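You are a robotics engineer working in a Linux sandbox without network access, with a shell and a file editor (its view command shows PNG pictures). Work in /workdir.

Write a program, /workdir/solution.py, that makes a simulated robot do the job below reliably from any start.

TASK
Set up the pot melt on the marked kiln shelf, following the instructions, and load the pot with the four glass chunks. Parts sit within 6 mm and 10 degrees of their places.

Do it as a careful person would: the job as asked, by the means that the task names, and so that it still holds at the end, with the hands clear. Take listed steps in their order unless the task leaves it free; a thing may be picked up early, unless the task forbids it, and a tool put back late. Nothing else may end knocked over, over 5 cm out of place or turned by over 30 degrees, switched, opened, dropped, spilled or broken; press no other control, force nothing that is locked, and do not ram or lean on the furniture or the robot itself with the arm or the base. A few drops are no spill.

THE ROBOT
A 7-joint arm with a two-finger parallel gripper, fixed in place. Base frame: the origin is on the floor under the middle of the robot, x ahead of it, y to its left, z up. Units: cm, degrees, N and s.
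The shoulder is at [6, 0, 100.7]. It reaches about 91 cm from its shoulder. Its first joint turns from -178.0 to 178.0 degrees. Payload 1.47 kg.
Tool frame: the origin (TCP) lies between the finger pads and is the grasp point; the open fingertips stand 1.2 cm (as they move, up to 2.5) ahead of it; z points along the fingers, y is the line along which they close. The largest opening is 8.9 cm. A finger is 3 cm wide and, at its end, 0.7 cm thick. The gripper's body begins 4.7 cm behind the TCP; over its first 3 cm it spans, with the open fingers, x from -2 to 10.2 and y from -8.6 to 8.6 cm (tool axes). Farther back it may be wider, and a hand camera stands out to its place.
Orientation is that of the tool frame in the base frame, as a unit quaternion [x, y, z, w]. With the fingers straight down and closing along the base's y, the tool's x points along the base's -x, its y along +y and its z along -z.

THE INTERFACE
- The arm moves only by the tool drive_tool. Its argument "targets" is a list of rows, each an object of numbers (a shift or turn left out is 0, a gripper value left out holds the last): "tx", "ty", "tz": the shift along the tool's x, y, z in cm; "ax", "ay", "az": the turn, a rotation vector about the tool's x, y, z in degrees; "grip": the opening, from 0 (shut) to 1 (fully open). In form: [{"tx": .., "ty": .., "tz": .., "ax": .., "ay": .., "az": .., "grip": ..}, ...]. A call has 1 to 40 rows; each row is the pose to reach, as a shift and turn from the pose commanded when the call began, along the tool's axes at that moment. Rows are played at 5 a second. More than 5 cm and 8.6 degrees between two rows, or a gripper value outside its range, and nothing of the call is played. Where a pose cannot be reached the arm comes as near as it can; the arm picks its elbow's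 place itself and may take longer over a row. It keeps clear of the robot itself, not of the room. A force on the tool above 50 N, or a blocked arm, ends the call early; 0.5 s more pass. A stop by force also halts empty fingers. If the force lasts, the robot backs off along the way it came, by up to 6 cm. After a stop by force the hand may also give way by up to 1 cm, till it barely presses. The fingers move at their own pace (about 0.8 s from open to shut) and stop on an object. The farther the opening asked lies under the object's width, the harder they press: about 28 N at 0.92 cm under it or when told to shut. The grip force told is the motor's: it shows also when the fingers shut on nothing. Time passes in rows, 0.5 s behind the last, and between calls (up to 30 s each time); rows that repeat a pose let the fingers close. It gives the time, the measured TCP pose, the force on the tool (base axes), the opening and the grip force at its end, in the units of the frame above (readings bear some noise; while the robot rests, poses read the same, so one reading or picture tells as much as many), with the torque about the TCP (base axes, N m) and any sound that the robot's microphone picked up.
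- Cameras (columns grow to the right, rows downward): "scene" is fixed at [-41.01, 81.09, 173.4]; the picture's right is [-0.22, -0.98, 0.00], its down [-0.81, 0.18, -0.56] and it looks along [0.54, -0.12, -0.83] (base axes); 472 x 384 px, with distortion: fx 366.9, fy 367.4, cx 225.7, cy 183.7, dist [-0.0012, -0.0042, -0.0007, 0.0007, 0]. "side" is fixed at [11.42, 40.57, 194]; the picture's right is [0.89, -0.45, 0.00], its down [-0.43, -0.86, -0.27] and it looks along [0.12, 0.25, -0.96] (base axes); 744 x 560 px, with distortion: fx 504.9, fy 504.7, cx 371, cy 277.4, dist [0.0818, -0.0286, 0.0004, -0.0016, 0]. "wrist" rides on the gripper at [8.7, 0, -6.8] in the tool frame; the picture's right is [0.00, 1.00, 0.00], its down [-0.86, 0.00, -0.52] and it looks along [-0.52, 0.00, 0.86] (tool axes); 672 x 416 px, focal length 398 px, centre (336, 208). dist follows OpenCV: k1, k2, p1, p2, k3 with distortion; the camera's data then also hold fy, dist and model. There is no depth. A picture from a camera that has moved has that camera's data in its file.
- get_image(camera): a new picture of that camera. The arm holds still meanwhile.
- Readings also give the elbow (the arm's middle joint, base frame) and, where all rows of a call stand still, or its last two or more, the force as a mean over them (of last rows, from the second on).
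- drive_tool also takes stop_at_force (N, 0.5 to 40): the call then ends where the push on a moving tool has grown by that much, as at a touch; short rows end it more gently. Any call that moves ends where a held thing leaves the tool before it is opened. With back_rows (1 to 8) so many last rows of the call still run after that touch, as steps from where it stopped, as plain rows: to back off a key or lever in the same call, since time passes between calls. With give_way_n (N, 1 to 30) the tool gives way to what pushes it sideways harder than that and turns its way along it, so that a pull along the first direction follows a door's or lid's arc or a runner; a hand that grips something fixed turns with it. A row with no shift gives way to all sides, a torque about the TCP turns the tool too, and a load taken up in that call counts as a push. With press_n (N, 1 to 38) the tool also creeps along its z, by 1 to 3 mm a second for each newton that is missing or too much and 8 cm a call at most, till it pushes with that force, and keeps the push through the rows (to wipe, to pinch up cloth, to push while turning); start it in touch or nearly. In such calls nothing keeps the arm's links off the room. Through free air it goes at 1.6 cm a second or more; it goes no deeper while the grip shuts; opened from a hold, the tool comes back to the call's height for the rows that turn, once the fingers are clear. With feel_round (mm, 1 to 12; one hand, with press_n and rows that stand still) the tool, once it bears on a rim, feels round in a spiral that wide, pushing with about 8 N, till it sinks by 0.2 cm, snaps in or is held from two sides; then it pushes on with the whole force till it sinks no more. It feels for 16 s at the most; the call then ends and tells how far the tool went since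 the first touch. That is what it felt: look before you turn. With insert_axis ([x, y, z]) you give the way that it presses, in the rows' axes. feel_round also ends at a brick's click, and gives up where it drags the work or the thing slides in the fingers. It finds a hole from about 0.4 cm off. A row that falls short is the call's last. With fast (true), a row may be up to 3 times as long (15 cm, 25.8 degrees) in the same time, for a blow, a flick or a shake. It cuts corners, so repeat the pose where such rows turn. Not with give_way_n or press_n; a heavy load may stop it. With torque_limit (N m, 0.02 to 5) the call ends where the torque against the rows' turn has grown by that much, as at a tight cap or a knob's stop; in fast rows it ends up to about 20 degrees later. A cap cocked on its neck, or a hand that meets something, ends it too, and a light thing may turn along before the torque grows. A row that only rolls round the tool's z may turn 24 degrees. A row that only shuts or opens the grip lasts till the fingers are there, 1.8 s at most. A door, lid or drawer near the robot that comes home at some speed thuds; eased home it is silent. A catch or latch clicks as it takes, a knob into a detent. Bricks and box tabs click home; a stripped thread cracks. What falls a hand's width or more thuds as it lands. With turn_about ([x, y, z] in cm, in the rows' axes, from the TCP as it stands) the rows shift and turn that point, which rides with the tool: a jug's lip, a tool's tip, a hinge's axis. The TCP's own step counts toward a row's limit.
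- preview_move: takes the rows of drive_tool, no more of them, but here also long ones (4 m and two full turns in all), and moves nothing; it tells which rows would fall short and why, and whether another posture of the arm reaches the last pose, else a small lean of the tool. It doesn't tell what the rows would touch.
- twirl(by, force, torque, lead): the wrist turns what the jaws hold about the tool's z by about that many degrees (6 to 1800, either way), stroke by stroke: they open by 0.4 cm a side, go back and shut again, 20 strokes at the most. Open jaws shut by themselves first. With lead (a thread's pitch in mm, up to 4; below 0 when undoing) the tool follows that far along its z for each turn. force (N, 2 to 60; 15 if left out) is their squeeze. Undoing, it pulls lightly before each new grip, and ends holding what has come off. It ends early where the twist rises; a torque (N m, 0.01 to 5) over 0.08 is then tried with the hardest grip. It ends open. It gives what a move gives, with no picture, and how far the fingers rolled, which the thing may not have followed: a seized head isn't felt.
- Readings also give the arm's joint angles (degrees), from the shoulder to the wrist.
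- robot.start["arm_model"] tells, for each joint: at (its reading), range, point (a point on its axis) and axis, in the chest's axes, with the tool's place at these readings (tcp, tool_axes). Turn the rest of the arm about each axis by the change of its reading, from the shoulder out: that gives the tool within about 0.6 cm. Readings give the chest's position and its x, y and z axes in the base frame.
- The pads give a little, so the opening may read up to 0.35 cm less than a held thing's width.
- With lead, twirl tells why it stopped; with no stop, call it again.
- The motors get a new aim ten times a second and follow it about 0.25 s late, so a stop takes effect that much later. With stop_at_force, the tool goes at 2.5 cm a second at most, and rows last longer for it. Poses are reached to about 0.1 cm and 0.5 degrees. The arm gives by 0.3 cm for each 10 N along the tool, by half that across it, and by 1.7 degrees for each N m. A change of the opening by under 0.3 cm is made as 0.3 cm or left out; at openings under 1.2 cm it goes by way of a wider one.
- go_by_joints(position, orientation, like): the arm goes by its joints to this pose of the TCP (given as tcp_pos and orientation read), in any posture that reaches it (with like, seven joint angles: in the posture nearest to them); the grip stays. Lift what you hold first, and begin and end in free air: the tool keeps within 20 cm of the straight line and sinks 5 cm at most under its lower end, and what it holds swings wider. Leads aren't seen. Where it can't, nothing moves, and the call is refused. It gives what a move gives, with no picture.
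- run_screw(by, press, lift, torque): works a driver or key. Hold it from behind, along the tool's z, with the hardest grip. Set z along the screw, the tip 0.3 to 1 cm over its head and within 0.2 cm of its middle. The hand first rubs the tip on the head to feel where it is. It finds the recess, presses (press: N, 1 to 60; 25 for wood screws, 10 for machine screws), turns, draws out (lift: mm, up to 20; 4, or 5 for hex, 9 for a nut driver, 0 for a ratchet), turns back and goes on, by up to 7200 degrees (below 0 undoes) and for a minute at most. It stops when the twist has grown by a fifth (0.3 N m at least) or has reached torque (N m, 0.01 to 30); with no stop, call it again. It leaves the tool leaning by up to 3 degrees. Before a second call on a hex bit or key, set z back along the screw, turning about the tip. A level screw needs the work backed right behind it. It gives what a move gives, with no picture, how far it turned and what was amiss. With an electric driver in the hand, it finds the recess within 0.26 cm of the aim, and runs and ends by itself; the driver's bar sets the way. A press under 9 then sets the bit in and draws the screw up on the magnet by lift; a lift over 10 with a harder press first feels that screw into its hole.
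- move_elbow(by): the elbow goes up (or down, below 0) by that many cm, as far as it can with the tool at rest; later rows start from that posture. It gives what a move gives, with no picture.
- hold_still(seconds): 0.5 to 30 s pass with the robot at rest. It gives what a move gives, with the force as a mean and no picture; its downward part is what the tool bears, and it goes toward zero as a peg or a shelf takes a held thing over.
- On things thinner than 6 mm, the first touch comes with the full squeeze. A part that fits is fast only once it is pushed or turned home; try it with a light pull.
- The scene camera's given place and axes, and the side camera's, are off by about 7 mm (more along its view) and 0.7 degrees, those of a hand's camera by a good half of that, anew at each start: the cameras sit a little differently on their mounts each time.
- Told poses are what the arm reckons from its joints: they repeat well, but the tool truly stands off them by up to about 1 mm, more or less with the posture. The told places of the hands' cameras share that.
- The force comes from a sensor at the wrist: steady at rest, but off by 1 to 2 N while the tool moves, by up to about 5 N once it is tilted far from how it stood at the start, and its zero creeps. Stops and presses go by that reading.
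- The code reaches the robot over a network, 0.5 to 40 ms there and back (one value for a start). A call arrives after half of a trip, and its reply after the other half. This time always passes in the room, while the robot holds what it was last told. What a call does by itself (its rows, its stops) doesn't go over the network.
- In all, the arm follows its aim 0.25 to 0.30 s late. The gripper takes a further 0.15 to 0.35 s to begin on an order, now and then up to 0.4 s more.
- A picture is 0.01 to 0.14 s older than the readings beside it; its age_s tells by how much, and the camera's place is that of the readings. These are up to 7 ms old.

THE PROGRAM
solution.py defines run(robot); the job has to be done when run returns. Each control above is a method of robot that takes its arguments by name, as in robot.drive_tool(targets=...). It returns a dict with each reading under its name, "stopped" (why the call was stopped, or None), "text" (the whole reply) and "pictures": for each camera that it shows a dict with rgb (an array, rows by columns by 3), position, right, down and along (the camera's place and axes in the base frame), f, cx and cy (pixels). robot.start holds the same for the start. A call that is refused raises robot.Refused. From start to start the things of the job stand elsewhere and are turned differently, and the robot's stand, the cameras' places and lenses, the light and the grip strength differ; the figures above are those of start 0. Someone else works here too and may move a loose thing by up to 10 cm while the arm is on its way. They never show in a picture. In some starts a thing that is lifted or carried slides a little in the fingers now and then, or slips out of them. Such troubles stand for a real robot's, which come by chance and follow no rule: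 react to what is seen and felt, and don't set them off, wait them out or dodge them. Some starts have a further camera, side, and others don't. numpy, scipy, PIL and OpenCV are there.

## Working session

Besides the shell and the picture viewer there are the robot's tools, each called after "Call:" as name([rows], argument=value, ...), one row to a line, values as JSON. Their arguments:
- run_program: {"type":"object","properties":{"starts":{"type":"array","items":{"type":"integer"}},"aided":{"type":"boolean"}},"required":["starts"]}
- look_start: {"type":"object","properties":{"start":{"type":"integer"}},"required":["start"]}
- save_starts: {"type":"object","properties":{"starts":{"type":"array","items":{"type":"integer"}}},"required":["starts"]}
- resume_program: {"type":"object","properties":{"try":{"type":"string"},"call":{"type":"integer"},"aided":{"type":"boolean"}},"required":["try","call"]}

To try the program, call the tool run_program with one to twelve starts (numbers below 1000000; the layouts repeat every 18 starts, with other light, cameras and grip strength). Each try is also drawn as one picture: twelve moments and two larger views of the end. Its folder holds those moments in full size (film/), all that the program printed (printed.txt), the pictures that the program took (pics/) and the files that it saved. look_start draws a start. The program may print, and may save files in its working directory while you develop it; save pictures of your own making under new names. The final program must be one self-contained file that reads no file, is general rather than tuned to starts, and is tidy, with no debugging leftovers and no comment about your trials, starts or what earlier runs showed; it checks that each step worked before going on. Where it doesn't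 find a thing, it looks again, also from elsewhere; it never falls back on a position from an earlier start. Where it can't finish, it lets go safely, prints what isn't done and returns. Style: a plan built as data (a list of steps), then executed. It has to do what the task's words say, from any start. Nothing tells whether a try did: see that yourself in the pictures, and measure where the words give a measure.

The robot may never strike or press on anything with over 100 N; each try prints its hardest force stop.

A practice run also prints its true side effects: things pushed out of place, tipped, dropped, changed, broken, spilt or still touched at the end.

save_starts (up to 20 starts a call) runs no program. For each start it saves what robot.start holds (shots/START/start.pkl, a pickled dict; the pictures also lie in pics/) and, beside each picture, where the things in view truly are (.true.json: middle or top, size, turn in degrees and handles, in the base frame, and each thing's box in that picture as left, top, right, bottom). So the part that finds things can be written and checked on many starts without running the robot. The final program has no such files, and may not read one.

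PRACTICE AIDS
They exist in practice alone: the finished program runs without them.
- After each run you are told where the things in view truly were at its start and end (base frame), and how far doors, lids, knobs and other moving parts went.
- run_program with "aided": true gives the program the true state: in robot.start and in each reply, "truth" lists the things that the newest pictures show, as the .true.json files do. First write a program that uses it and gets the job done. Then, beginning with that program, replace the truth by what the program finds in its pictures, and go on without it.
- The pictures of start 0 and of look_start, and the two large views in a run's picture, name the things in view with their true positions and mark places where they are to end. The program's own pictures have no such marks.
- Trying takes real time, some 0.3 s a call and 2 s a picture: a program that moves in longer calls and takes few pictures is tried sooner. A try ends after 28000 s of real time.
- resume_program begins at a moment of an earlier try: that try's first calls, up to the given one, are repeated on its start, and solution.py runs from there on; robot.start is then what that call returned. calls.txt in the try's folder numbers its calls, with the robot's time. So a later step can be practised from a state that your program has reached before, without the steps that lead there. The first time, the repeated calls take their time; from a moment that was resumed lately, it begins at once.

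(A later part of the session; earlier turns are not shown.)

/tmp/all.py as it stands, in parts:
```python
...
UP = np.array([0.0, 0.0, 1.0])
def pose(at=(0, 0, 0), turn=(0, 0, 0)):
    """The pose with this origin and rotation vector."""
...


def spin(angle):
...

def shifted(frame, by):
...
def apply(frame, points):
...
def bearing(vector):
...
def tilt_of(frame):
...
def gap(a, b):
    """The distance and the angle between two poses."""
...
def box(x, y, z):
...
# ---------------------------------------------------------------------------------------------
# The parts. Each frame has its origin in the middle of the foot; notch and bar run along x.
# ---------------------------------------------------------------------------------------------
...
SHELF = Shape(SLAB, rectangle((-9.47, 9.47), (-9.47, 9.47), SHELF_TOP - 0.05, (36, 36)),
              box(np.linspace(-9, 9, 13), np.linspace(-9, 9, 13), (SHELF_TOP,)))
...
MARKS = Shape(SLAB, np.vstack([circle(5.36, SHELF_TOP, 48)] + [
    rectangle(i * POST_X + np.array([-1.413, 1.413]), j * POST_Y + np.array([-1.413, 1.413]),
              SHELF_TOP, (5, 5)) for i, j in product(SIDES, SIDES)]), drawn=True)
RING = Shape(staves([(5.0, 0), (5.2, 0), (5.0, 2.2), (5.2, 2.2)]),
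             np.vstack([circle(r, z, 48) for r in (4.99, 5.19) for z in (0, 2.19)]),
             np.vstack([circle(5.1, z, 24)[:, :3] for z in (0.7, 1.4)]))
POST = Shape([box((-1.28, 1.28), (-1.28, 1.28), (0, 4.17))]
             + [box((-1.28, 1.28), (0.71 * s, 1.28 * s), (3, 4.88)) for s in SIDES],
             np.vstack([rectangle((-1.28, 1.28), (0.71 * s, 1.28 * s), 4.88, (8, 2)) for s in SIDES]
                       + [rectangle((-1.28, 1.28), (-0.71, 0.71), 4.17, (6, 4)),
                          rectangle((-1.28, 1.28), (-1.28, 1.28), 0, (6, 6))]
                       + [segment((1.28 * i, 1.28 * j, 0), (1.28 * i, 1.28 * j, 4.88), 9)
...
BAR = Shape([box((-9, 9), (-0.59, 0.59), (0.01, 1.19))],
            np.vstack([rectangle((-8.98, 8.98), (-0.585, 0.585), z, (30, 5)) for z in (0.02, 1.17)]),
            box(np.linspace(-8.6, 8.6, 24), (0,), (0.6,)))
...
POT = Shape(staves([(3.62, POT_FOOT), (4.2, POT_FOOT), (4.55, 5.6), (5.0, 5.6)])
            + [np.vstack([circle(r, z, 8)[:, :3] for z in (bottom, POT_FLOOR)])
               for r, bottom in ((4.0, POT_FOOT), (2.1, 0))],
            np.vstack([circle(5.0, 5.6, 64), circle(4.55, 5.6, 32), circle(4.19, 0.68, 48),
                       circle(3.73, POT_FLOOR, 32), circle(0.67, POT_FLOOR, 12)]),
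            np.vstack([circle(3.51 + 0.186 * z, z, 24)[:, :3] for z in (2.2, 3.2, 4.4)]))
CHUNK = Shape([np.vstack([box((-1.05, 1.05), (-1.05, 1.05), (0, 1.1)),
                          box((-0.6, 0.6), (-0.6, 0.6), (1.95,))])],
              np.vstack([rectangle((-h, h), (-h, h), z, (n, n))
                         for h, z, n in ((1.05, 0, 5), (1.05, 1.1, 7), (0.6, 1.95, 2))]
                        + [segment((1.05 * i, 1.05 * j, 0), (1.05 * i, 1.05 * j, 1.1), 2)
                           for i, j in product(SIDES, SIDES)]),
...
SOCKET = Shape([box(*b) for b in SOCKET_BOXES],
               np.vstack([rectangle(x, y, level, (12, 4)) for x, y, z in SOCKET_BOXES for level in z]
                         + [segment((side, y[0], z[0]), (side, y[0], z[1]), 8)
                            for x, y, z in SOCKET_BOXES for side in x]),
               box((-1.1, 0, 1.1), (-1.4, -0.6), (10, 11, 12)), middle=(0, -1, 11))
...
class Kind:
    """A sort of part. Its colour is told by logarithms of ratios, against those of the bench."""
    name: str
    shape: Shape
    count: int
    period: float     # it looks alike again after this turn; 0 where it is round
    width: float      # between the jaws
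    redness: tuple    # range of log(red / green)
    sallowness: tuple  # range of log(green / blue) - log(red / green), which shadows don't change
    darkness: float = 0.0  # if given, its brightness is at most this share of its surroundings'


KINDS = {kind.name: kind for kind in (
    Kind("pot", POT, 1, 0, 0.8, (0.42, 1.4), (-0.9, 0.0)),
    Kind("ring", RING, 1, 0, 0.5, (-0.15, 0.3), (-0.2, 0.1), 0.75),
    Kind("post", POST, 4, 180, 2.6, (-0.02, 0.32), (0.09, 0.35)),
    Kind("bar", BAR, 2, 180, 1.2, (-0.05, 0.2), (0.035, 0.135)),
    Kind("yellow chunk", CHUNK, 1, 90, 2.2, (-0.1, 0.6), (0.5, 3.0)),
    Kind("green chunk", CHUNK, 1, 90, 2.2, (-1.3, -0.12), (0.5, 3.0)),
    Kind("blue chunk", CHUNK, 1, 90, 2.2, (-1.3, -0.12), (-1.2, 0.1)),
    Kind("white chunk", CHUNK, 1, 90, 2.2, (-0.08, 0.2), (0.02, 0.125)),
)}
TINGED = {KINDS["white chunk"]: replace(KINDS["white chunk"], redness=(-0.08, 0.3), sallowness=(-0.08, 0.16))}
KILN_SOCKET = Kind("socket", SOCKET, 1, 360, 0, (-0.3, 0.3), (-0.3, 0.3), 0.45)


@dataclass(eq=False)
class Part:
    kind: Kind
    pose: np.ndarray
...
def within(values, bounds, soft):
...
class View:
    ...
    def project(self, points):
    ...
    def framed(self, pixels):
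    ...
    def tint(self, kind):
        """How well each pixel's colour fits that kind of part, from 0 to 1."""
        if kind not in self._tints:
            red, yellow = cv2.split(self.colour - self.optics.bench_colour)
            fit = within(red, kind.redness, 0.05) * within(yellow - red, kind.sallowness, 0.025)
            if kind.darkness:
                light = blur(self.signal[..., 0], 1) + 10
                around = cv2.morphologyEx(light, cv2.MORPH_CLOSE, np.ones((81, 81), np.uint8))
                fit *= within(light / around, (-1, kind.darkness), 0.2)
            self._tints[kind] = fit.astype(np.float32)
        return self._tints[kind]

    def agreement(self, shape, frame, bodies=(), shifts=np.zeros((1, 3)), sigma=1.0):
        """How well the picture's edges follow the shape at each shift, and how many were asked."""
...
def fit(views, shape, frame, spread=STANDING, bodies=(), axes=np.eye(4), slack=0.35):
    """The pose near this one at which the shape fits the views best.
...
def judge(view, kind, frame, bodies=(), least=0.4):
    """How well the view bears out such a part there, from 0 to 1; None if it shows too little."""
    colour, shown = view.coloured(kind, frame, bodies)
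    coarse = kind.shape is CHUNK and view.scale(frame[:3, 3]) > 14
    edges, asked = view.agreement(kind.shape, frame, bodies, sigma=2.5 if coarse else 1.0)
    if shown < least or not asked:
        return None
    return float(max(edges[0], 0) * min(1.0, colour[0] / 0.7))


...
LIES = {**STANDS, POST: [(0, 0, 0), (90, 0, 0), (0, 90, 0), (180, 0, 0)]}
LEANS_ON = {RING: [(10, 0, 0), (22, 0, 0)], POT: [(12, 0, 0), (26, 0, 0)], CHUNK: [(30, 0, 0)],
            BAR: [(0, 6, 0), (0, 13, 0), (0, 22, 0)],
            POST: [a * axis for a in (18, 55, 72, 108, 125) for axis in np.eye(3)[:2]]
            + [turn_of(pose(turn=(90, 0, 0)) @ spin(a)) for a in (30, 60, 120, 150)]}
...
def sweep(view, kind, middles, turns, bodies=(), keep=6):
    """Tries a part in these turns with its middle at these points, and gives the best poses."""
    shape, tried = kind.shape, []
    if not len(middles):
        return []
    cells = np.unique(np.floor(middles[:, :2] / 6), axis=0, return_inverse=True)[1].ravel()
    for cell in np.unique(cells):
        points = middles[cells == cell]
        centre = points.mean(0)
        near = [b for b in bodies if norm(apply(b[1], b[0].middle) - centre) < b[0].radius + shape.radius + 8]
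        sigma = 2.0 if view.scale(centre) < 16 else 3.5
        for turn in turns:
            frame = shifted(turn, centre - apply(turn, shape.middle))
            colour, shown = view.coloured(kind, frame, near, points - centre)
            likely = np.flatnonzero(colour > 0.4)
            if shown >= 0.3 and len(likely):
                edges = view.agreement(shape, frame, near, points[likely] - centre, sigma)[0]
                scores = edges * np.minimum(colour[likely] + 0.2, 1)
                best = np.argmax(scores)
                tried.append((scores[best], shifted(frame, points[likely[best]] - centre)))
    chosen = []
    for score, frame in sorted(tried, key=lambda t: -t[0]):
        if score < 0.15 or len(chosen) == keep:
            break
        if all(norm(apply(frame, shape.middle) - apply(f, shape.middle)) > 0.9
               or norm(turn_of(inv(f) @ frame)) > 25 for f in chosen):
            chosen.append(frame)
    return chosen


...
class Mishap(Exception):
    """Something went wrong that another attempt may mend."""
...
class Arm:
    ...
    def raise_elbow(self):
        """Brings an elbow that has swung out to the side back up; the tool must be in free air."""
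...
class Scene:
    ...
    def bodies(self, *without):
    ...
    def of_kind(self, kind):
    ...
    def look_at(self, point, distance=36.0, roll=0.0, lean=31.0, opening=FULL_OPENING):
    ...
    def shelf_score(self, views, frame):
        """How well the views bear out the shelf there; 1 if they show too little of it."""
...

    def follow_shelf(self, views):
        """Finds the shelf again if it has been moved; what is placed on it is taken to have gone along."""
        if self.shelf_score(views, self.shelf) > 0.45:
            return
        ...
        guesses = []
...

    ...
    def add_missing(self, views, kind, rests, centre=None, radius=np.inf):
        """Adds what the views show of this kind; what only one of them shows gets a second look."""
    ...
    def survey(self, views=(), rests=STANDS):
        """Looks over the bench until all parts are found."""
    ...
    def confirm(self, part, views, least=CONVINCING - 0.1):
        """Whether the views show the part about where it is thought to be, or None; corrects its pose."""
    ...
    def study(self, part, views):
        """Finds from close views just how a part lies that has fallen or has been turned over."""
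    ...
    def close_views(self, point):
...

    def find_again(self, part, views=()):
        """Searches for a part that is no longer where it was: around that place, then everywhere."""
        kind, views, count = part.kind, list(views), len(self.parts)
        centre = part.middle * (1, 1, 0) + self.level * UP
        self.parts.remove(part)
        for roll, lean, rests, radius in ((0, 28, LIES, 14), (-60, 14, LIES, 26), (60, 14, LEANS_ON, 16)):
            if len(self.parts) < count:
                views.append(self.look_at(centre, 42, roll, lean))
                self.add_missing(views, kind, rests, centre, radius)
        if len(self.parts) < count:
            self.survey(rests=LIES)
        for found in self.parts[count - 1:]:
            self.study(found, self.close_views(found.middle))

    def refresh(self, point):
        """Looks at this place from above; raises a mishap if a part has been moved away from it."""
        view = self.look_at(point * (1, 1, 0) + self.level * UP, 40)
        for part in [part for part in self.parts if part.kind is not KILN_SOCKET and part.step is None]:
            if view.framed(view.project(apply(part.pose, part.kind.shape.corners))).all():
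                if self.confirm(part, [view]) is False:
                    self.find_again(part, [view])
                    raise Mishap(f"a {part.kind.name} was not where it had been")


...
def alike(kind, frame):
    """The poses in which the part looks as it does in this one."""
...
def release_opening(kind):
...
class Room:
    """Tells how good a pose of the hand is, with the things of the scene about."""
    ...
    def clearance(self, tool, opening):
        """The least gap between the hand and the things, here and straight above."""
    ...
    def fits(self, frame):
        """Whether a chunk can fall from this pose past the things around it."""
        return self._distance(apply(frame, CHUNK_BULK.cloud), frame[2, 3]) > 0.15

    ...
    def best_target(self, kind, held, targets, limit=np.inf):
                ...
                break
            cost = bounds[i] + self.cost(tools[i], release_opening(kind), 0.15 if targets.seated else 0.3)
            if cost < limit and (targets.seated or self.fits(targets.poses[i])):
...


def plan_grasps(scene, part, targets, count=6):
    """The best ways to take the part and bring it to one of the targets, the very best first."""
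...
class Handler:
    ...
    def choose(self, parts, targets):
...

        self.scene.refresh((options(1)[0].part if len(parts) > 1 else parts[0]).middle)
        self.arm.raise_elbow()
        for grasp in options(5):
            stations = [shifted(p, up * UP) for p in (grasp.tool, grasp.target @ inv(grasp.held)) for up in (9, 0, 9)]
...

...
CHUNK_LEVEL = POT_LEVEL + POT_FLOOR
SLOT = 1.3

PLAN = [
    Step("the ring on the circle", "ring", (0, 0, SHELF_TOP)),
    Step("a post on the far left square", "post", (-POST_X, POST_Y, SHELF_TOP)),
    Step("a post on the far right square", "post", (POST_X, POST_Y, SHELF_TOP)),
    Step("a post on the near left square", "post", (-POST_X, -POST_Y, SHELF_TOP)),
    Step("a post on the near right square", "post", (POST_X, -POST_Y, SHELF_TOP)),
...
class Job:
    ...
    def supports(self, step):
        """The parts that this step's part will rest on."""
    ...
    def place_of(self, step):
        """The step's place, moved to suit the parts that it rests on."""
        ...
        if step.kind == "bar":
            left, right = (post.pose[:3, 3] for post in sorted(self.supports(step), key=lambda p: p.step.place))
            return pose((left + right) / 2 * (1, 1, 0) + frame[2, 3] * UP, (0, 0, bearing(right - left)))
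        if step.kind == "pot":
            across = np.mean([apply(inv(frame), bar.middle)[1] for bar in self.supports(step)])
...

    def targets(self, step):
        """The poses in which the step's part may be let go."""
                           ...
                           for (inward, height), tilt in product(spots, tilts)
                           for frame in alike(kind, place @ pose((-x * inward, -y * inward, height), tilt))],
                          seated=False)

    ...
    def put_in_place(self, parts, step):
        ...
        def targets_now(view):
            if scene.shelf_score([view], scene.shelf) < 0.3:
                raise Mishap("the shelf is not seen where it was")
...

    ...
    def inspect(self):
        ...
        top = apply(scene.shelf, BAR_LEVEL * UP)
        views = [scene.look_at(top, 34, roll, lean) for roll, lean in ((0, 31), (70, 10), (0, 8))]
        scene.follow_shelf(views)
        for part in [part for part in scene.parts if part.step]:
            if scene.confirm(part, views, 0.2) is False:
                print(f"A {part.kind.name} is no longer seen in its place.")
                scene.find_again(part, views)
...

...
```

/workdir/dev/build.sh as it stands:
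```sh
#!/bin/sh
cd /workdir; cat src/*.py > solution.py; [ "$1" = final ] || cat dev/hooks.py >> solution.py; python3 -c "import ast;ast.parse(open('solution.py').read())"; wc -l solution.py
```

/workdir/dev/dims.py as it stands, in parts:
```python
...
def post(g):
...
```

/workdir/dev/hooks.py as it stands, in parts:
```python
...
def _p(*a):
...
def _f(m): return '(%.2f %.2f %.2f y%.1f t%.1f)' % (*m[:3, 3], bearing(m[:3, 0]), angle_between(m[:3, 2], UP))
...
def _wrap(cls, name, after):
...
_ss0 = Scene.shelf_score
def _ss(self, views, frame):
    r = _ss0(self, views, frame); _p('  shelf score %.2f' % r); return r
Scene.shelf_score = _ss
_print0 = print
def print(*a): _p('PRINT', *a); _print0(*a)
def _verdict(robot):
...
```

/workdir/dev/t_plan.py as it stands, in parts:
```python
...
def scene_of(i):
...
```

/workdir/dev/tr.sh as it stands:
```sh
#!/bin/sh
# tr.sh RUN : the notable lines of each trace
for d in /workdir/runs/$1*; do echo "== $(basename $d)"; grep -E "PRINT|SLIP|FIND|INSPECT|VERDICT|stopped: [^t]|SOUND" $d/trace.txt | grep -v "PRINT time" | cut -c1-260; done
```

```bash
cd /workdir && for s in 7 8; do grep -A12 -E "(bar|pot) cost" runs/014_start$s/trace.txt | grep -E "(bar|pot) cost|release|check|held|stopped" | cut -c1-150; done; sed -n 1,3p runs/014_start8/calls.txt
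```

```text
[278] bar cost 1.2 open 3.2 tilt 0/0 roll -25/83 spare 11.8/8.9
[290]   held pic 49 sc 0.76 [ 1.5 -0.   2.8] (63.16 23.73 71.55 y46.7 t0.2) err [0.26 0.02 0.05] a-0 tilt0 open 1.21
[296]   held pic 50 sc 0.70 [ 1.5 -0.   2.8] (53.52 42.61 78.12 y-38.9 t0.2) err [ 0.22 -0.09  0.12] a0 tilt1 open 1.21
[298]   held pic 51 sc 0.78 [ 1.5 -0.   2.8] (53.48 42.61 75.51 y-39.4 t0.2) err [ 0.28 -0.19  0.01] a-0 tilt1 open 1.21
[306]    stopped: touch [0.2, 0.0, 0.8]
[306]   release [-0.05  0.01  0.02] a 0.5 z 5.62 q [ 56  47 -16  83  15  52  74]
[312]   check pic 52 (-0.04 2.98 5.60 y0.4 t0.0) err [ 0.19 -0.03  0.05] a0 tilt0 sc 0.84
[318] bar cost 3.6 open 3.2 tilt 32/32 roll -12/82 spare 23.0/15.0
[330]   held pic 56 sc 0.78 [-0.32  0.    3.64] (59.78 28.63 71.53 y39.9 t0.0) err [ 0.18 -0.17  0.03] a-0 tilt0 open 1.21
[337]   held pic 57 sc 0.75 [-0.32  0.    3.64] (49.81 38.15 78.21 y-38.9 t0.3) err [0.11 0.06 0.21] a0 tilt0 open 1.21
[339]   held pic 58 sc 0.84 [-0.32  0.    3.64] (49.68 38.22 75.44 y-39.0 t0.4) err [0.09 0.02 0.14] a0 tilt1 open 1.21
[347]    stopped: touch [-0.1, 0.3, 0.2]
[347]   release [0.09 0.02 0.15] a 0.5 z 5.75 q [103  63 -62 101  29  47  76]
[353]   check pic 59 (0.00 -2.71 5.60 y0.3 t0.0) err [0.13 0.03 0.05] a0 tilt0 sc 0.93
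[360] pot cost 0.2 open 3.0 tilt 9/9 roll -40/-5 spare 7.7/12.2
[372]   held pic 63 sc 0.77 [-0.01  3.61  5.82] (72.81 20.96 71.60 y0.6 t0.4) err [ 0.19 -0.13  0.1 ] a-0 tilt0 open 0.83
[377]   held pic 64 sc 0.80 [-0.06  3.6   6.22] (51.68 40.44 78.32 y-8.8 t0.5) err [ 0.18 -0.08  0.02] a-0 tilt0 open 0.83
[379]   held pic 65 sc 0.80 [-0.08  3.6   6.24] (51.74 40.32 75.99 y-9.3 t0.4) err [ 0.12 -0.07 -0.01] a-0 tilt1 open 0.83
[387]    stopped: touch [0.1, 0.5, -1.8]
[387]   release [ 0.08  0.01 -0.03] a 0.3 z 6.17 q [ 44  37   6  93 -17  51   9]
[393]   check pic 66 (0.02 0.25 6.20 y30.2 t0.0) err [0.11 0.02 0.05] a0 tilt0 sc 0.78
[322] bar cost 1.8 open 2.3 tilt 0/0 roll -20/-86 spare 7.2/8.6
[333]   held pic 53 sc 0.86 [ 0.   -0.    2.77] (61.08 34.73 71.53 y52.0 t0.5) err [0.08 0.13 0.03] a0 tilt0 open 1.2
[339]   held pic 54 sc 0.86 [0.   0.   2.77] (49.80 46.43 78.12 y133.0 t0.1) err [0.01 0.13 0.02] a0 tilt0 open 1.2
[341]   held pic 55 sc 0.88 [ 0.   -0.    2.77] (49.80 46.50 75.44 y133.1 t0.4) err [-0.    0.1   0.04] a0 tilt1 open 1.2
[348]    stopped: touch [0.1, 0.3, 0.4]
[348]   release [-0.02  0.04  0.03] a 0.3 z 5.63 q [ 18  55  41  81 -39  58 -66]
[354]   check pic 56 (0.24 2.97 5.60 y180.0 t0.0) err [0.07 0.03 0.01] a0 tilt0 sc 0.82
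[361] bar cost 12.9 open 2.0 tilt 8/8 roll -10/-82 spare 1.2/13.5
[373]   held pic 60 sc 0.78 [-2.89  0.    3.67] (58.22 37.79 71.45 y46.4 t0.1) err [ 0.12  0.09 -0.05] a0 tilt0 open 1.2
[379]   held pic 61 sc 0.80 [-2.89  0.    3.67] (45.56 42.47 78.04 y132.8 t0.2) err [-0.04  0.07  0.04] a-0 tilt0 open 1.2
[381]   held pic 62 sc 0.80 [-2.89 -0.    3.67] (45.52 42.50 75.44 y132.8 t0.2) err [0.02 0.11 0.04] a-0 tilt0 open 1.2
[389]    stopped: touch [0.6, 0.4, 0.3]
[389]   release [ 0.02 -0.04 -0.01] a 0.4 z 5.59 q [ 20  46  40  96 -44  57 -53]
[395]   check pic 63 (0.17 -2.86 5.60 y179.2 t0.0) err [-0.02 -0.01  0.01] a0 tilt0 sc 0.91
[402] pot cost 0.2 open 3.0 tilt 9/9 roll -51/-7 spare 6.1/12.5
[415]   held pic 67 sc 0.71 [-0.    3.57  5.82] (73.42 27.50 71.48 y0.1 t0.3) err [0.02 0.09 0.08] a0 tilt0 open 0.84
[420]   held pic 68 sc 0.78 [0.   3.55 5.81] (47.57 44.52 78.70 y-16.7 t0.5) err [0.08 0.1  0.1 ] a-0 tilt1 open 0.84
[422]   held pic 69 sc 0.80 [0.01 3.55 5.81] (47.65 44.47 76.05 y-16.7 t0.4) err [0.03 0.07 0.05] a-0 tilt0 open 0.84
[429]    stopped: touch [0.8, 0.6, -2.3]
[429]   release [ 0.04 -0.04  0.09] a 0.2 z 6.29 q [ 32  40  28  93 -34  55  17]
[435]   check pic 70 (0.11 0.10 6.20 y30.0 t0.0) err [-0.01  0.06  0.01] a0 tilt0 sc 0.80
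1 6.0 s drive_tool
2 6.0 s get_image
3 9.6 s drive_tool
```

```bash
cd /workdir && cat > dev/ed.py <<'EOF'
import glob
def sub(k, a, b):
    f=glob.glob('/workdir/src/%s_*.py'%k)[0] if len(k)==1 else k
    s=open(f).read(); assert s.count(a)==1, (f,s.count(a),a[:70]); open(f,'w').write(s.replace(a,b))
def between(k, a, z, b):
    f=glob.glob('/workdir/src/%s_*.py'%k)[0]; s=open(f).read(); i=s.index(a); j=s.index(z,i) if z else len(s); open(f,'w').write(s[:i]+b+s[j:])
EOF
cd dev && python3 - <<'EOF'
from ed import *
between('a','    redness: tuple ','@dataclass(eq=False)','''    redness: tuple                # range of log(red / green)
    yellowness: tuple = (-9, 9)   # range of log(green / blue)
    sallowness: tuple = (-9, 9)   # range of yellowness less redness, which shadows don't change
    darkness: float = 0.0         # if given, its brightness is at most this share of its surroundings'
    showing: float = 0.7          # the share of it that shows this colour for sure


KINDS = {kind.name: kind for kind in (
    Kind("pot", POT, 1, 0, 0.8, (0.42, 1.4), sallowness=(-0.9, 0.0)),
    Kind("ring", RING, 1, 0, 0.5, (-0.15, 0.3), sallowness=(-0.2, 0.1), darkness=0.75),
    Kind("post", POST, 4, 180, 2.6, (-0.02, 0.32), sallowness=(0.09, 0.35)),
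    Kind("bar", BAR, 2, 180, 1.2, (-0.05, 0.2), sallowness=(0.035, 0.135)),
    Kind("yellow chunk", CHUNK, 1, 90, 2.2, (0.0, 0.45), (0.6, 9), (0.45, 9), showing=0.4),
    Kind("green chunk", CHUNK, 1, 90, 2.2, (-9, -0.08), (0.33, 9), showing=0.4),
    Kind("blue chunk", CHUNK, 1, 90, 2.2, (-9, 0.2), (-9, -0.2), showing=0.4),
    Kind("white chunk", CHUNK, 1, 90, 2.2, (-0.08, 0.2), sallowness=(0.02, 0.125), showing=0.6),
)}
TINGED = {KINDS["white chunk"]: replace(KINDS["white chunk"], redness=(-0.06, 0.33), sallowness=(-0.12, 0.13))}
KILN_SOCKET = Kind("socket", SOCKET, 1, 360, 0, (-0.3, 0.3), sallowness=(-0.3, 0.3), darkness=0.45)


''')
sub('b','''            fit = within(red, kind.redness, 0.05) * within(yellow - red, kind.sallowness, 0.025)
''','''            fit = (within(red, kind.redness, 0.05) * within(yellow, kind.yellowness, 0.05)
                   * within(yellow - red, kind.sallowness, 0.025))
''')
sub('b','min(1.0, colour[0] / 0.7))','min(1.0, colour[0] / kind.showing))')
sub('b','likely = np.flatnonzero(colour > 0.4)','likely = np.flatnonzero(colour > 0.6 * kind.showing)')
sub('b','scores = edges * np.minimum(colour[likely] + 0.2, 1)','scores = edges * np.minimum(colour[likely] + 0.9 - kind.showing, 1)')
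between('d','    def follow_shelf(','    # The parts','''    def shift_shelf(self, frame):
        """Takes this pose of the shelf; what is placed on it has gone along."""
        for part in self.parts:
            if part.step:
                part.pose = frame @ inv(self.shelf) @ part.pose
        self.shelf = frame

    def shelf_stays(self, views):
        """Whether the views show the shelf about where it is thought to be; corrects its pose."""
        frame = fit(views, SHELF, self.shelf, (0.3, 0.3, 0.002, 0.01, 0.01, 1), self.bodies()[1:])
        distance, angle = gap(frame, self.shelf)
        before, after = (self.shelf_score(views, f) for f in (self.shelf, frame))
        if (distance > 0.2 or angle > 1) and after > max(before, 0.6):
            self.shift_shelf(frame)
        return max(before, after) > 0.55

    def find_shelf_again(self):
        print("The shelf is not where it was; looking for it.")
        views = [self.look_at(self.shelf[:3, 3], 46), self.look_at(self.shelf[:3, 3], 46, 60, 15)]
        shifts, guesses = box(*[np.arange(-13, 13.1, 0.5)] * 2, (0,)), []
        for frame in (self.shelf @ spin(angle) for angle in range(-45, 45, 3)):
            scores = sum(view.agreement(SHELF, frame, shifts=shifts, sigma=3.0)[0] for view in views)
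            guesses.append((scores.max(), shifted(frame, shifts[np.argmax(scores)])))
        frame = fit(views, SHELF, max(guesses, key=lambda guess: guess[0])[1], slack=0.6)
        self.shift_shelf(max((frame @ spin(a) for a in (0, 90, -90)), key=lambda f: self.shelf_score(views, f)))
        self.shift_shelf(fit(views, MARKS, self.shelf, bodies=self.bodies()[1:], slack=0.2))
        if not self.shelf_stays(views):
            raise Mishap("the shelf was not found again")

''')
between('d','    def find_again(',None,'''    def find_again(self, part, views=()):
        """Searches for a part that is no longer where it was: around that place, then everywhere."""
        kind, views, count = part.kind, list(views), len(self.parts)
        centre = part.middle * (1, 1, 0) + self.level * UP
        self.parts.remove(part)
        for roll, lean, rests, radius in ((0, 28, LIES, 14), (-60, 14, LIES, 26), (60, 14, LEANS_ON, 16)):
            if len(self.parts) < count:
                views.append(self.look_at(centre, 42, roll, lean))
                self.add_missing(views, kind, rests, centre, radius)
        if len(self.parts) < count:
            self.survey(rests=LIES)
        for found in self.parts[count - 1:]:
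            self.study(found, self.close_views(found.middle))

    def refresh(self, point):
        """Looks at this place from above, and finds again the parts that have been moved away from it."""
        view = self.look_at(point * (1, 1, 0) + self.level * UP, 40)
        for part in [part for part in self.parts if part.kind is not KILN_SOCKET and part.step is None]:
            if view.framed(view.project(apply(part.pose, part.kind.shape.corners))).all():
                if self.confirm(part, [view]) is False:
                    print(f"A {part.kind.name} is not seen where it was; looking for it.")
                    self.find_again(part, [view])
''')
sub('f','''        self.arm.raise_elbow()
''','''        if any(part not in self.scene.parts for part in parts):
            raise Mishap(f"a {parts[0].kind.name} had been moved")
        self.arm.raise_elbow()
''')
sub('g','''            left, right = (post.pose[:3, 3] for post in sorted(self.supports(step), key=lambda p: p.step.place))
            return pose((left + right) / 2 * (1, 1, 0) + frame[2, 3] * UP, (0, 0, bearing(right - left)))
''','''            left, right = sorted((apply(inv(frame), post.middle) for post in self.supports(step)), key=tuple)
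            return frame @ pose((0, (left[1] + right[1]) / 2, 0), (0, 0, bearing(right - left)))
''')
sub('g','SLOT = 1.3\n','SLOT = 1.25\n')
sub('g','''                           for frame in alike(kind, place @ pose((-x * inward, -y * inward, height), tilt))],''','''                           for frame in alike(kind, place @ pose((-x * inward, -y * inward, 0), tilt)
                                              @ pose(height * UP))],''')
sub('g','''            if scene.shelf_score([view], scene.shelf) < 0.3:''','''            if not scene.shelf_stays([view]):''')
sub('g','''        views = [scene.look_at(top, 34, roll, lean) for roll, lean in ((0, 31), (70, 10), (0, 8))]
        scene.follow_shelf(views)
''','''        views = [scene.look_at(top, 34, roll, lean) for roll, lean in ((0, 31), (70, 10), (0, 8))]
        if not scene.shelf_stays(views):
            scene.find_shelf_again()
            raise Mishap("the shelf had been moved")
''')
sub('e','0.15 if targets.seated else 0.3)','0.15 if targets.seated else 0.35)')
sub('e','frame[2, 3]) > 0.15','frame[2, 3]) > 0.1')
sub('/workdir/dev/hooks.py',"r = _ss0(self, views, frame); _p('  shelf score %.2f' % r); return r","r = _ss0(self, views, frame)\n    if r < 0.7: _p('  LOW shelf score %.2f' % r)\n    return r")
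sub('/workdir/dev/hooks.py',"_print0 = print\n","_wrap(Scene, 'shift_shelf', lambda s, r, f: _p('  SHIFT shelf', _f(f)))\n_print0 = print\n")
sub('/workdir/dev/tr.sh','PRINT|','PRINT|SHIFT|LOW|INJECT|')
EOF
cat > t_pot.py <<'EOF'
from lib import *
from t_plan import scene_of
sc=scene_of(7); job=Job.__new__(Job); job.scene=sc
for st in PLAN[:8]:
    p=[p for p in sc.of_kind(KINDS[st.kind]) if p.step is None][0]; p.pose=sc.shelf@pose(st.place); p.step=st
for st in PLAN[8:]:
    t0=time.time(); k=KINDS[st.kind]; p=sc.of_kind(k)[0]; place=job.place_of(st)
    g=plan_grasps(sc,p,job.targets(st),5)[0]; tool=g.target@inv(g.held)
    print('%s at %s t%.0f lean%.0f off%.1f c%.2f'%(st.kind[:3],(inv(place)@g.target)[:3,3].round(2),tilt_of(g.target),180-tilt_of(g.tool),apply(g.held,CHUNK.middle)[0],Room(sc,p).clearance(tool,release_opening(k))),'%.0fs'%(time.time()-t0))
    p.pose=place; p.step=st
EOF
python3 t_pot.py; ./build.sh
```

```text
yel at [0.   0.14 0.79] t10 lean8 off0.9 c0.36 1s
gre at [-0.42  0.    2.36] t10 lean0 off-0.9 c0.75 2s
whi at [0.42 0.   2.36] t10 lean0 off0.9 c0.77 2s
blu at [-0.42  0.    2.36] t10 lean0 off0.9 c0.75 2s
1738 solution.py
```

Call:
run_program(starts=[10,11,12,13,14,15], aided=true)

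```text
start 10: the program ran to its end; ended at 603 s after 358 calls; force stops 0; side effects: none; picture: runs/015_start10/film.png
truly, at the start (base frame, cm): marked kiln shelf middle [36.4, 33.0, 69.2], turned 131.0 degrees; steel ring middle [19.1, 44.0, 69.6], turned -35.0 degrees; notched kiln post middle [5.5, 46.0, 71.0], turned -38.0 degrees; notched kiln post middle [2.0, 54.7, 71.0], turned -61.0 degrees; notched kiln post middle [7.2, 52.2, 71.0], turned -35.0 degrees; notched kiln post middle [19.7, 57.9, 71.0], turned -77.0 degrees; ceramic bar middle [44.2, 22.3, 69.1], turned 49.0 degrees; ceramic bar middle [49.7, 21.7, 69.1], turned 40.0 degrees; clay melt pot middle [60.4, 17.7, 71.3], turned -82.0 degrees; blue glass chunk middle [45.9, 7.7, 69.5], turned -59.0 degrees; white glass chunk middle [41.7, 12.4, 69.4], turned -24.0 degrees; green glass chunk middle [49.2, 13.7, 69.5], turned -33.0 degrees; yellow glass chunk middle [36.3, 13.6, 69.5], turned 137.0 degrees; glass kiln plug middle [35.3, 56.2, 79.5], turned -45.0 degrees; leaflet middle [68.4, 47.8, 81.8], turned -42.0 degrees
truly, at the end (base frame, cm): marked kiln shelf middle [36.4, 33.0, 69.2], turned 131.0 degrees; steel ring middle [36.4, 33.0, 71.0], turned -85.0 degrees; notched kiln post middle [33.9, 40.4, 72.4], turned -49.0 degrees; notched kiln post middle [43.4, 29.6, 72.4], turned -49.0 degrees; notched kiln post middle [29.4, 36.6, 72.4], turned -49.0 degrees; notched kiln post middle [38.9, 25.7, 72.4], turned -49.0 degrees; ceramic bar middle [34.3, 31.1, 74.7], turned 131.0 degrees; ceramic bar middle [38.6, 35.0, 74.7], turned 131.0 degrees; clay melt pot middle [36.4, 33.1, 77.5], turned -103.0 degrees; blue glass chunk middle [38.8, 31.8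, 77.0], turned 122.0 degrees; white glass chunk middle [37.2, 34.4, 76.8], turned 20.0 degrees; green glass chunk middle [35.8, 31.4, 76.9], turned -45.0 degrees; yellow glass chunk middle [34.7, 33.5, 76.9], turned -47.0 degrees; glass kiln plug middle [35.3, 56.2, 79.5], turned -45.0 degrees; leaflet middle [68.4, 47.8, 81.8], turned -42.0 degrees; glass rod middle [45.5, 79.1, 86.8], turned -45.0 degrees
truly, parts that move: program dial turns from 0 (shut) to 240 (open) degrees: 0 at the start, 0 to 0 on the way, 0 at the end; kiln power switch turns from 0 (shut) to 24 (open) degrees: 0 at the start, 0 to 0 on the way, 0 at the end
Putting a post on the far right square: the post was not where it had been.
The pot melt is set up and loaded.
time 602.0 calls 238 pics 106 cpu 77

start 11: the program ran to its end; ended at 691 s after 408 calls; force stops 0; side effects: none; picture: runs/015_start11/film.png
truly, at the start (base frame, cm): marked kiln shelf middle [52.3, 49.5, 69.2], turned -45.0 degrees; steel ring middle [31.9, 53.8, 69.6], turned -39.0 degrees; notched kiln post middle [19.6, 60.1, 71.0], turned -26.0 degrees; notched kiln post middle [23.8, 63.4, 71.0], turned -69.0 degrees; notched kiln post middle [29.4, 64.8, 71.0], turned -41.0 degrees; notched kiln post middle [34.1, 67.3, 71.0], turned -51.0 degrees; ceramic bar middle [57.3, 34.6, 69.1], turned -130.0 degrees; ceramic bar middle [65.4, 36.4, 69.1], turned 45.0 degrees; clay melt pot middle [74.9, 33.2, 71.3], turned -19.0 degrees; blue glass chunk middle [55.9, 24.6, 69.5], turned -63.0 degrees; white glass chunk middle [62.8, 20.3, 69.4], turned -76.0 degrees; green glass chunk middle [67.0, 22.9, 69.5], turned -10.0 degrees; yellow glass chunk middle [46.7, 37.4, 69.5],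 turned -78.0 degrees
truly, at the end (base frame, cm): marked kiln shelf middle [52.3, 49.5, 69.2], turned -45.0 degrees; steel ring middle [52.2, 49.5, 71.0], turned -53.0 degrees; notched kiln post middle [59.5, 46.6, 72.4], turned -45.0 degrees; notched kiln post middle [45.2, 52.6, 72.4], turned -45.0 degrees; notched kiln post middle [49.3, 56.7, 72.4], turned -45.0 degrees; notched kiln post middle [55.3, 42.5, 72.4], turned -45.0 degrees; ceramic bar middle [54.5, 51.6, 74.7], turned -45.0 degrees; ceramic bar middle [50.3, 47.5, 74.7], turned 135.0 degrees; clay melt pot middle [52.3, 49.6, 77.5], turned -49.0 degrees; blue glass chunk middle [54.9, 49.9, 77.0], turned 104.0 degrees; white glass chunk middle [52.1, 51.4, 76.8], turned -47.0 degrees; green glass chunk middle [53.5, 47.3, 76.8], turned 123.0 degrees; yellow glass chunk middle [50.8, 49.4, 76.9], turned 41.0 degrees; glass kiln plug middle [49.4, 70.4, 79.5], turned -45.0 degrees; leaflet middle [78.4, 61.9, 81.8], turned -53.0 degrees; glass rod middle [59.6, 93.2, 86.8], turned -45.0 degrees
truly, parts that move: kiln power switch turns from 0 (shut) to 24 (open) degrees: 0 at the start, 0 to 0 on the way, 0 at the end; program dial turns from 0 (shut) to 240 (open) degrees: 0 at the start, 0 to 0 on the way, 0 at the end
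Putting the ring on the circle: the ring was not where it had been.
Putting a bar in the near notches: a move was stopped: stopped in row 4: the held thing left the tool; the commanded pose is now the measured one.
Putting the green chunk in the pot: the green chunk was not where it had been.
The pot melt is set up and loaded.
time 690.4 calls 270 pics 122 cpu 68

start 12: the program ran to its end; ended at 740 s after 441 calls; force stops 0; side effects: none; picture: runs/015_start12/film.png
truly, at the start (base frame, cm): marked kiln shelf middle [45.2, 42.2, 69.2], turned -40.0 degrees; steel ring middle [32.1, 57.0, 69.6], turned 69.0 degrees; notched kiln post middle [16.7, 55.0, 71.0], turned -36.0 degrees; notched kiln post middle [8.7, 61.6, 71.0], turned -42.0 degrees; notched kiln post middle [22.1, 63.7, 71.0], turned -47.0 degrees; notched kiln post middle [19.6, 49.8, 71.0], turned -72.0 degrees; ceramic bar middle [54.6, 31.8, 69.1], turned 43.0 degrees; ceramic bar middle [60.6, 30.3, 69.1], turned 45.0 degrees; clay melt pot middle [69.1, 20.9, 71.3], turned 35.0 degrees; blue glass chunk middle [62.1, 15.5, 69.5], turned -61.0 degrees; white glass chunk middle [57.1, 12.8, 69.4], turned -21.0 degrees; green glass chunk middle [43.8, 22.7, 69.5], turned -14.0 degrees; yellow glass chunk middle [46.1, 16.7, 69.5], turned -177.0 degrees
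truly, at the end (base frame, cm): marked kiln shelf middle [45.2, 42.2, 69.2], turned -40.0 degrees; steel ring middle [45.4, 42.1, 71.0], turned 104.0 degrees; notched kiln post middle [52.6, 39.7, 72.4], turned 140.0 degrees; notched kiln post middle [37.9, 44.6, 72.4], turned -40.0 degrees; notched kiln post middle [48.9, 35.3, 72.4], turned -41.0 degrees; notched kiln post middle [41.6, 49.1, 72.4], turned -40.0 degrees; ceramic bar middle [43.3, 40.0, 74.7], turned -41.0 degrees; ceramic bar middle [47.2, 44.4, 74.7], turned -40.0 degrees; clay melt pot middle [45.3, 42.2, 77.5], turned 24.0 degrees; blue glass chunk middle [47.5, 42.4, 76.9], turned -35.0 degrees; white glass chunk middle [45.3, 44.0, 76.8], turned -40.0 degrees; green glass chunk middle [46.1, 40.4, 76.9], turned 58.0 degrees; yellow glass chunk middle [43.7, 42.0, 76.9], turned -40.0 degrees; glass kiln plug middle [42.4, 63.3, 79.5], turned -45.0 degrees; leaflet middle [74.3, 57.5, 81.8], turned -43.0 degrees; glass rod middle [52.5, 86.2, 86.8], turned -45.0 degrees
truly, parts that move: program dial turns from 0 (shut) to 240 (open) degrees: 0 at the start, 0 to 0 on the way, 0 at the end; kiln stop button slides from 0 (shut) to 3 (open) mm: -0 at the start, -0 to -0 on the way, -0 at the end; kiln power switch turns from 0 (shut) to 24 (open) degrees: 0 at the start, 0 to 0 on the way, 0 at the end
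Putting a post on the far right square: a move was stopped: stopped in row 4: the held thing left the tool; the commanded pose is now the measured one.
The pot melt is set up and loaded.
time 739.9 calls 299 pics 126 cpu 69

start 13: the program ran to its end; ended at 614 s after 363 calls; force stops 0; side effects: none; picture: runs/015_start13/film.png
truly, at the start (base frame, cm): marked kiln shelf middle [50.7, 45.6, 69.2], turned -42.0 degrees; steel ring middle [36.5, 59.9, 69.6], turned 157.0 degrees; notched kiln post middle [27.1, 52.7, 71.0], turned -45.0 degrees; notched kiln post middle [13.1, 64.4, 71.0], turned -14.0 degrees; notched kiln post middle [21.7, 51.5, 71.0], turned -75.0 degrees; notched kiln post middle [22.1, 67.6, 71.0], turned -23.0 degrees; ceramic bar middle [38.9, 34.5, 69.1], turned -67.0 degrees; ceramic bar middle [55.7, 29.7, 69.1], turned 51.0 degrees; clay melt pot middle [72.5, 27.7, 71.3], turned 73.0 degrees; blue glass chunk middle [54.6, 18.7, 69.5], turned -49.0 degrees; white glass chunk middle [59.5, 14.9, 69.4], turned -32.0 degrees; green glass chunk middle [63.5, 21.2, 69.5], turned -18.0 degrees; yellow glass chunk middle [60.0, 25.8, 69.5], turned 99.0 degrees; glass kiln plug middle [45.9, 66.8, 79.5], turned -45.0 degrees
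truly, at the end (base frame, cm): marked kiln shelf middle [50.7, 45.6, 69.2], turned -42.0 degrees; steel ring middle [50.7, 45.7, 71.0], turned -153.0 degrees; notched kiln post middle [58.0, 43.0, 72.4], turned -42.0 degrees; notched kiln post middle [43.3, 48.3, 72.4], turned -42.0 degrees; notched kiln post middle [47.2, 52.6, 72.4], turned -42.0 degrees; notched kiln post middle [54.2, 38.7, 72.4], turned -42.0 degrees; ceramic bar middle [52.5, 47.9, 74.7], turned 138.0 degrees; ceramic bar middle [48.8, 43.4, 74.7], turned -41.0 degrees; clay melt pot middle [50.7, 45.6, 77.5], turned 46.0 degrees; blue glass chunk middle [52.7, 45.8, 76.9], turned -38.0 degrees; white glass chunk middle [50.9, 47.8, 76.8], turned -46.0 degrees; green glass chunk middle [50.2, 43.9, 76.9], turned -40.0 degrees; yellow glass chunk middle [48.7, 45.8, 76.9], turned -131.0 degrees; glass kiln plug middle [45.9, 66.8, 79.5], turned -45.0 degrees; leaflet middle [75.8, 57.9, 81.8], turned -55.0 degrees; glass rod middle [56.1, 89.7, 86.8], turned -45.0 degrees
truly, parts that move: program dial turns from 0 (shut) to 240 (open) degrees: 0 at the start, 0 to 0 on the way, 0 at the end; kiln stop button slides from 0 (shut) to 3 (open) mm: -0 at the start, -0 to -0 on the way, -0 at the end; kiln power switch turns from 0 (shut) to 24 (open) degrees: 0 at the start, 0 to 0 on the way, 0 at the end
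Putting a post on the near left square: the post was not where it had been.
The pot melt is set up and loaded.
time 613.2 calls 245 pics 104 cpu 83

start 14: the program ran to its end; ended at 605 s after 370 calls; force stops 0; side effects: none; picture: runs/015_start14/film.png
truly, at the start (base frame, cm): marked kiln shelf middle [57.0, 46.5, 69.2], turned -57.0 degrees; steel ring middle [32.6, 49.3, 69.6], turned -36.0 degrees; notched kiln post middle [31.6, 71.4, 71.0], turned -34.0 degrees; notched kiln post middle [17.1, 60.4, 71.0], turned -50.0 degrees; notched kiln post middle [36.8, 69.4, 71.0], turned -82.0 degrees; notched kiln post middle [39.2, 63.1, 71.0], turned -33.0 degrees; ceramic bar middle [63.9, 31.1, 69.1], turned 46.0 degrees; ceramic bar middle [70.0, 32.6, 69.1], turned 44.0 degrees; clay melt pot middle [79.7, 28.6, 71.3], turned -49.0 degrees; blue glass chunk middle [62.7, 17.0, 69.5], turned -67.0 degrees; white glass chunk middle [68.6, 12.7, 69.4], turned -71.0 degrees; green glass chunk middle [72.1, 24.4, 69.5], turned -72.0 degrees; yellow glass chunk middle [43.9, 38.5, 69.5], turned -106.0 degrees; glass kiln plug middle [53.0, 66.8, 79.5], turned -45.0 degrees
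truly, at the end (base frame, cm): marked kiln shelf middle [57.0, 46.5, 69.2], turned -57.0 degrees; steel ring middle [57.1, 46.5, 71.0], turned -63.0 degrees; notched kiln post middle [58.6, 38.9, 72.4], turned -57.0 degrees; notched kiln post middle [63.5, 42.1, 72.4], turned -57.0 degrees; notched kiln post middle [50.7, 51.0, 72.4], turned -57.0 degrees; notched kiln post middle [55.6, 54.1, 72.4], turned -57.0 degrees; ceramic bar middle [54.7, 44.9, 74.7], turned 123.0 degrees; ceramic bar middle [59.5, 48.1, 74.7], turned 123.0 degrees; clay melt pot middle [57.1, 46.5, 77.5], turned -61.0 degrees; blue glass chunk middle [58.6, 45.8, 76.9], turned 31.0 degrees; white glass chunk middle [58.0, 48.3, 76.8], turned -134.0 degrees; green glass chunk middle [57.0, 43.9, 76.9], turned 121.0 degrees; yellow glass chunk middle [55.0, 46.3, 76.9], turned -144.0 degrees; glass kiln plug middle [53.0, 66.8, 79.5], turned -45.0 degrees; leaflet middle [84.0, 66.1, 81.8], turned -48.0 degrees; glass rod middle [63.1, 89.7, 86.8], turned -45.0 degrees
truly, parts that move: program dial turns from 0 (shut) to 240 (open) degrees: 0 at the start, 0 to 0 on the way, 0 at the end; kiln stop button slides from 0 (shut) to 3 (open) mm: -0 at the start, -0 to -0 on the way, -0 at the end; kiln power switch turns from 0 (shut) to 24 (open) degrees: 0 at the start, 0 to 0 on the way, 0 at the end
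Putting a bar in the far notches: a move was stopped: stopped in row 6: the held thing left the tool; the commanded pose is now the measured one.
The pot melt is set up and loaded.
time 604.5 calls 250 pics 106 cpu 69

start 15: the program ran to its end; ended at 599 s after 350 calls; force stops 0; side effects: none; picture: runs/015_start15/film.png
truly, at the start (base frame, cm): marked kiln shelf middle [48.1, 37.5, 69.2], turned -143.0 degrees; steel ring middle [30.0, 48.8, 69.6], turned -56.0 degrees; notched kiln post middle [21.0, 43.8, 71.0], turned -77.0 degrees; notched kiln post middle [9.2, 54.9, 71.0], turned -66.0 degrees; notched kiln post middle [19.1, 38.9, 71.0], turned -35.0 degrees; notched kiln post middle [15.6, 49.1, 71.0], turned -19.0 degrees; ceramic bar middle [53.3, 22.8, 69.1], turned -138.0 degrees; ceramic bar middle [58.3, 22.3, 69.1], turned 45.0 degrees; clay melt pot middle [68.4, 18.4, 71.3], turned 97.0 degrees; blue glass chunk middle [53.5, 12.3, 69.5], turned -83.0 degrees; white glass chunk middle [51.4, 6.7, 69.4], turned -49.0 degrees; green glass chunk middle [57.4, 14.9, 69.5], turned -38.0 degrees; yellow glass chunk middle [32.2, 33.8, 69.5], turned -115.0 degrees; glass kiln plug middle [42.4, 56.2, 79.5], turned -45.0 degrees; glass kiln cord middle [26.3, 65.6, 69.7]; glass rod middle [49.1, 79.7, 85.9], turned -45.0 degrees
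truly, at the end (base frame, cm): marked kiln shelf middle [48.2, 37.5, 69.2], turned -143.0 degrees; steel ring middle [48.2, 37.5, 71.0], turned -19.0 degrees; notched kiln post middle [44.2, 30.9, 72.4], turned -143.0 degrees; notched kiln post middle [55.7, 39.5, 72.4], turned 36.0 degrees; notched kiln post middle [52.2, 44.1, 72.4], turned -143.0 degrees; notched kiln post middle [40.8, 35.6, 72.4], turned -143.0 degrees; ceramic bar middle [46.5, 39.8, 74.7], turned -143.0 degrees; ceramic bar middle [49.8, 35.0, 74.7], turned 36.0 degrees; clay melt pot middle [48.2, 37.4, 77.5], turned 89.0 degrees; blue glass chunk middle [49.3, 39.0, 76.9], turned -51.0 degrees; white glass chunk middle [46.1, 38.2, 76.8], turned 36.0 degrees; green glass chunk middle [50.6, 36.9, 76.9], turned -124.0 degrees; yellow glass chunk middle [48.3, 35.8, 76.9], turned 125.0 degrees; glass kiln plug middle [42.4, 56.2, 79.5], turned -45.0 degrees; leaflet middle [75.2, 51.7, 81.8], turned -38.0 degrees; glass rod middle [52.5, 79.1, 86.8], turned -45.0 degrees
truly, parts that move: program dial turns from 0 (shut) to 240 (open) degrees: 0 at the start, 0 to 0 on the way, 0 at the end; kiln power switch turns from 0 (shut) to 24 (open) degrees: 0 at the start, 0 to 0 on the way, 0 at the end
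A post is not seen where it was; looking for it.
Putting a post on the far left square: a post had been moved.
The pot melt is set up and loaded.
time 598.3 calls 235 pics 102 cpu 73
```

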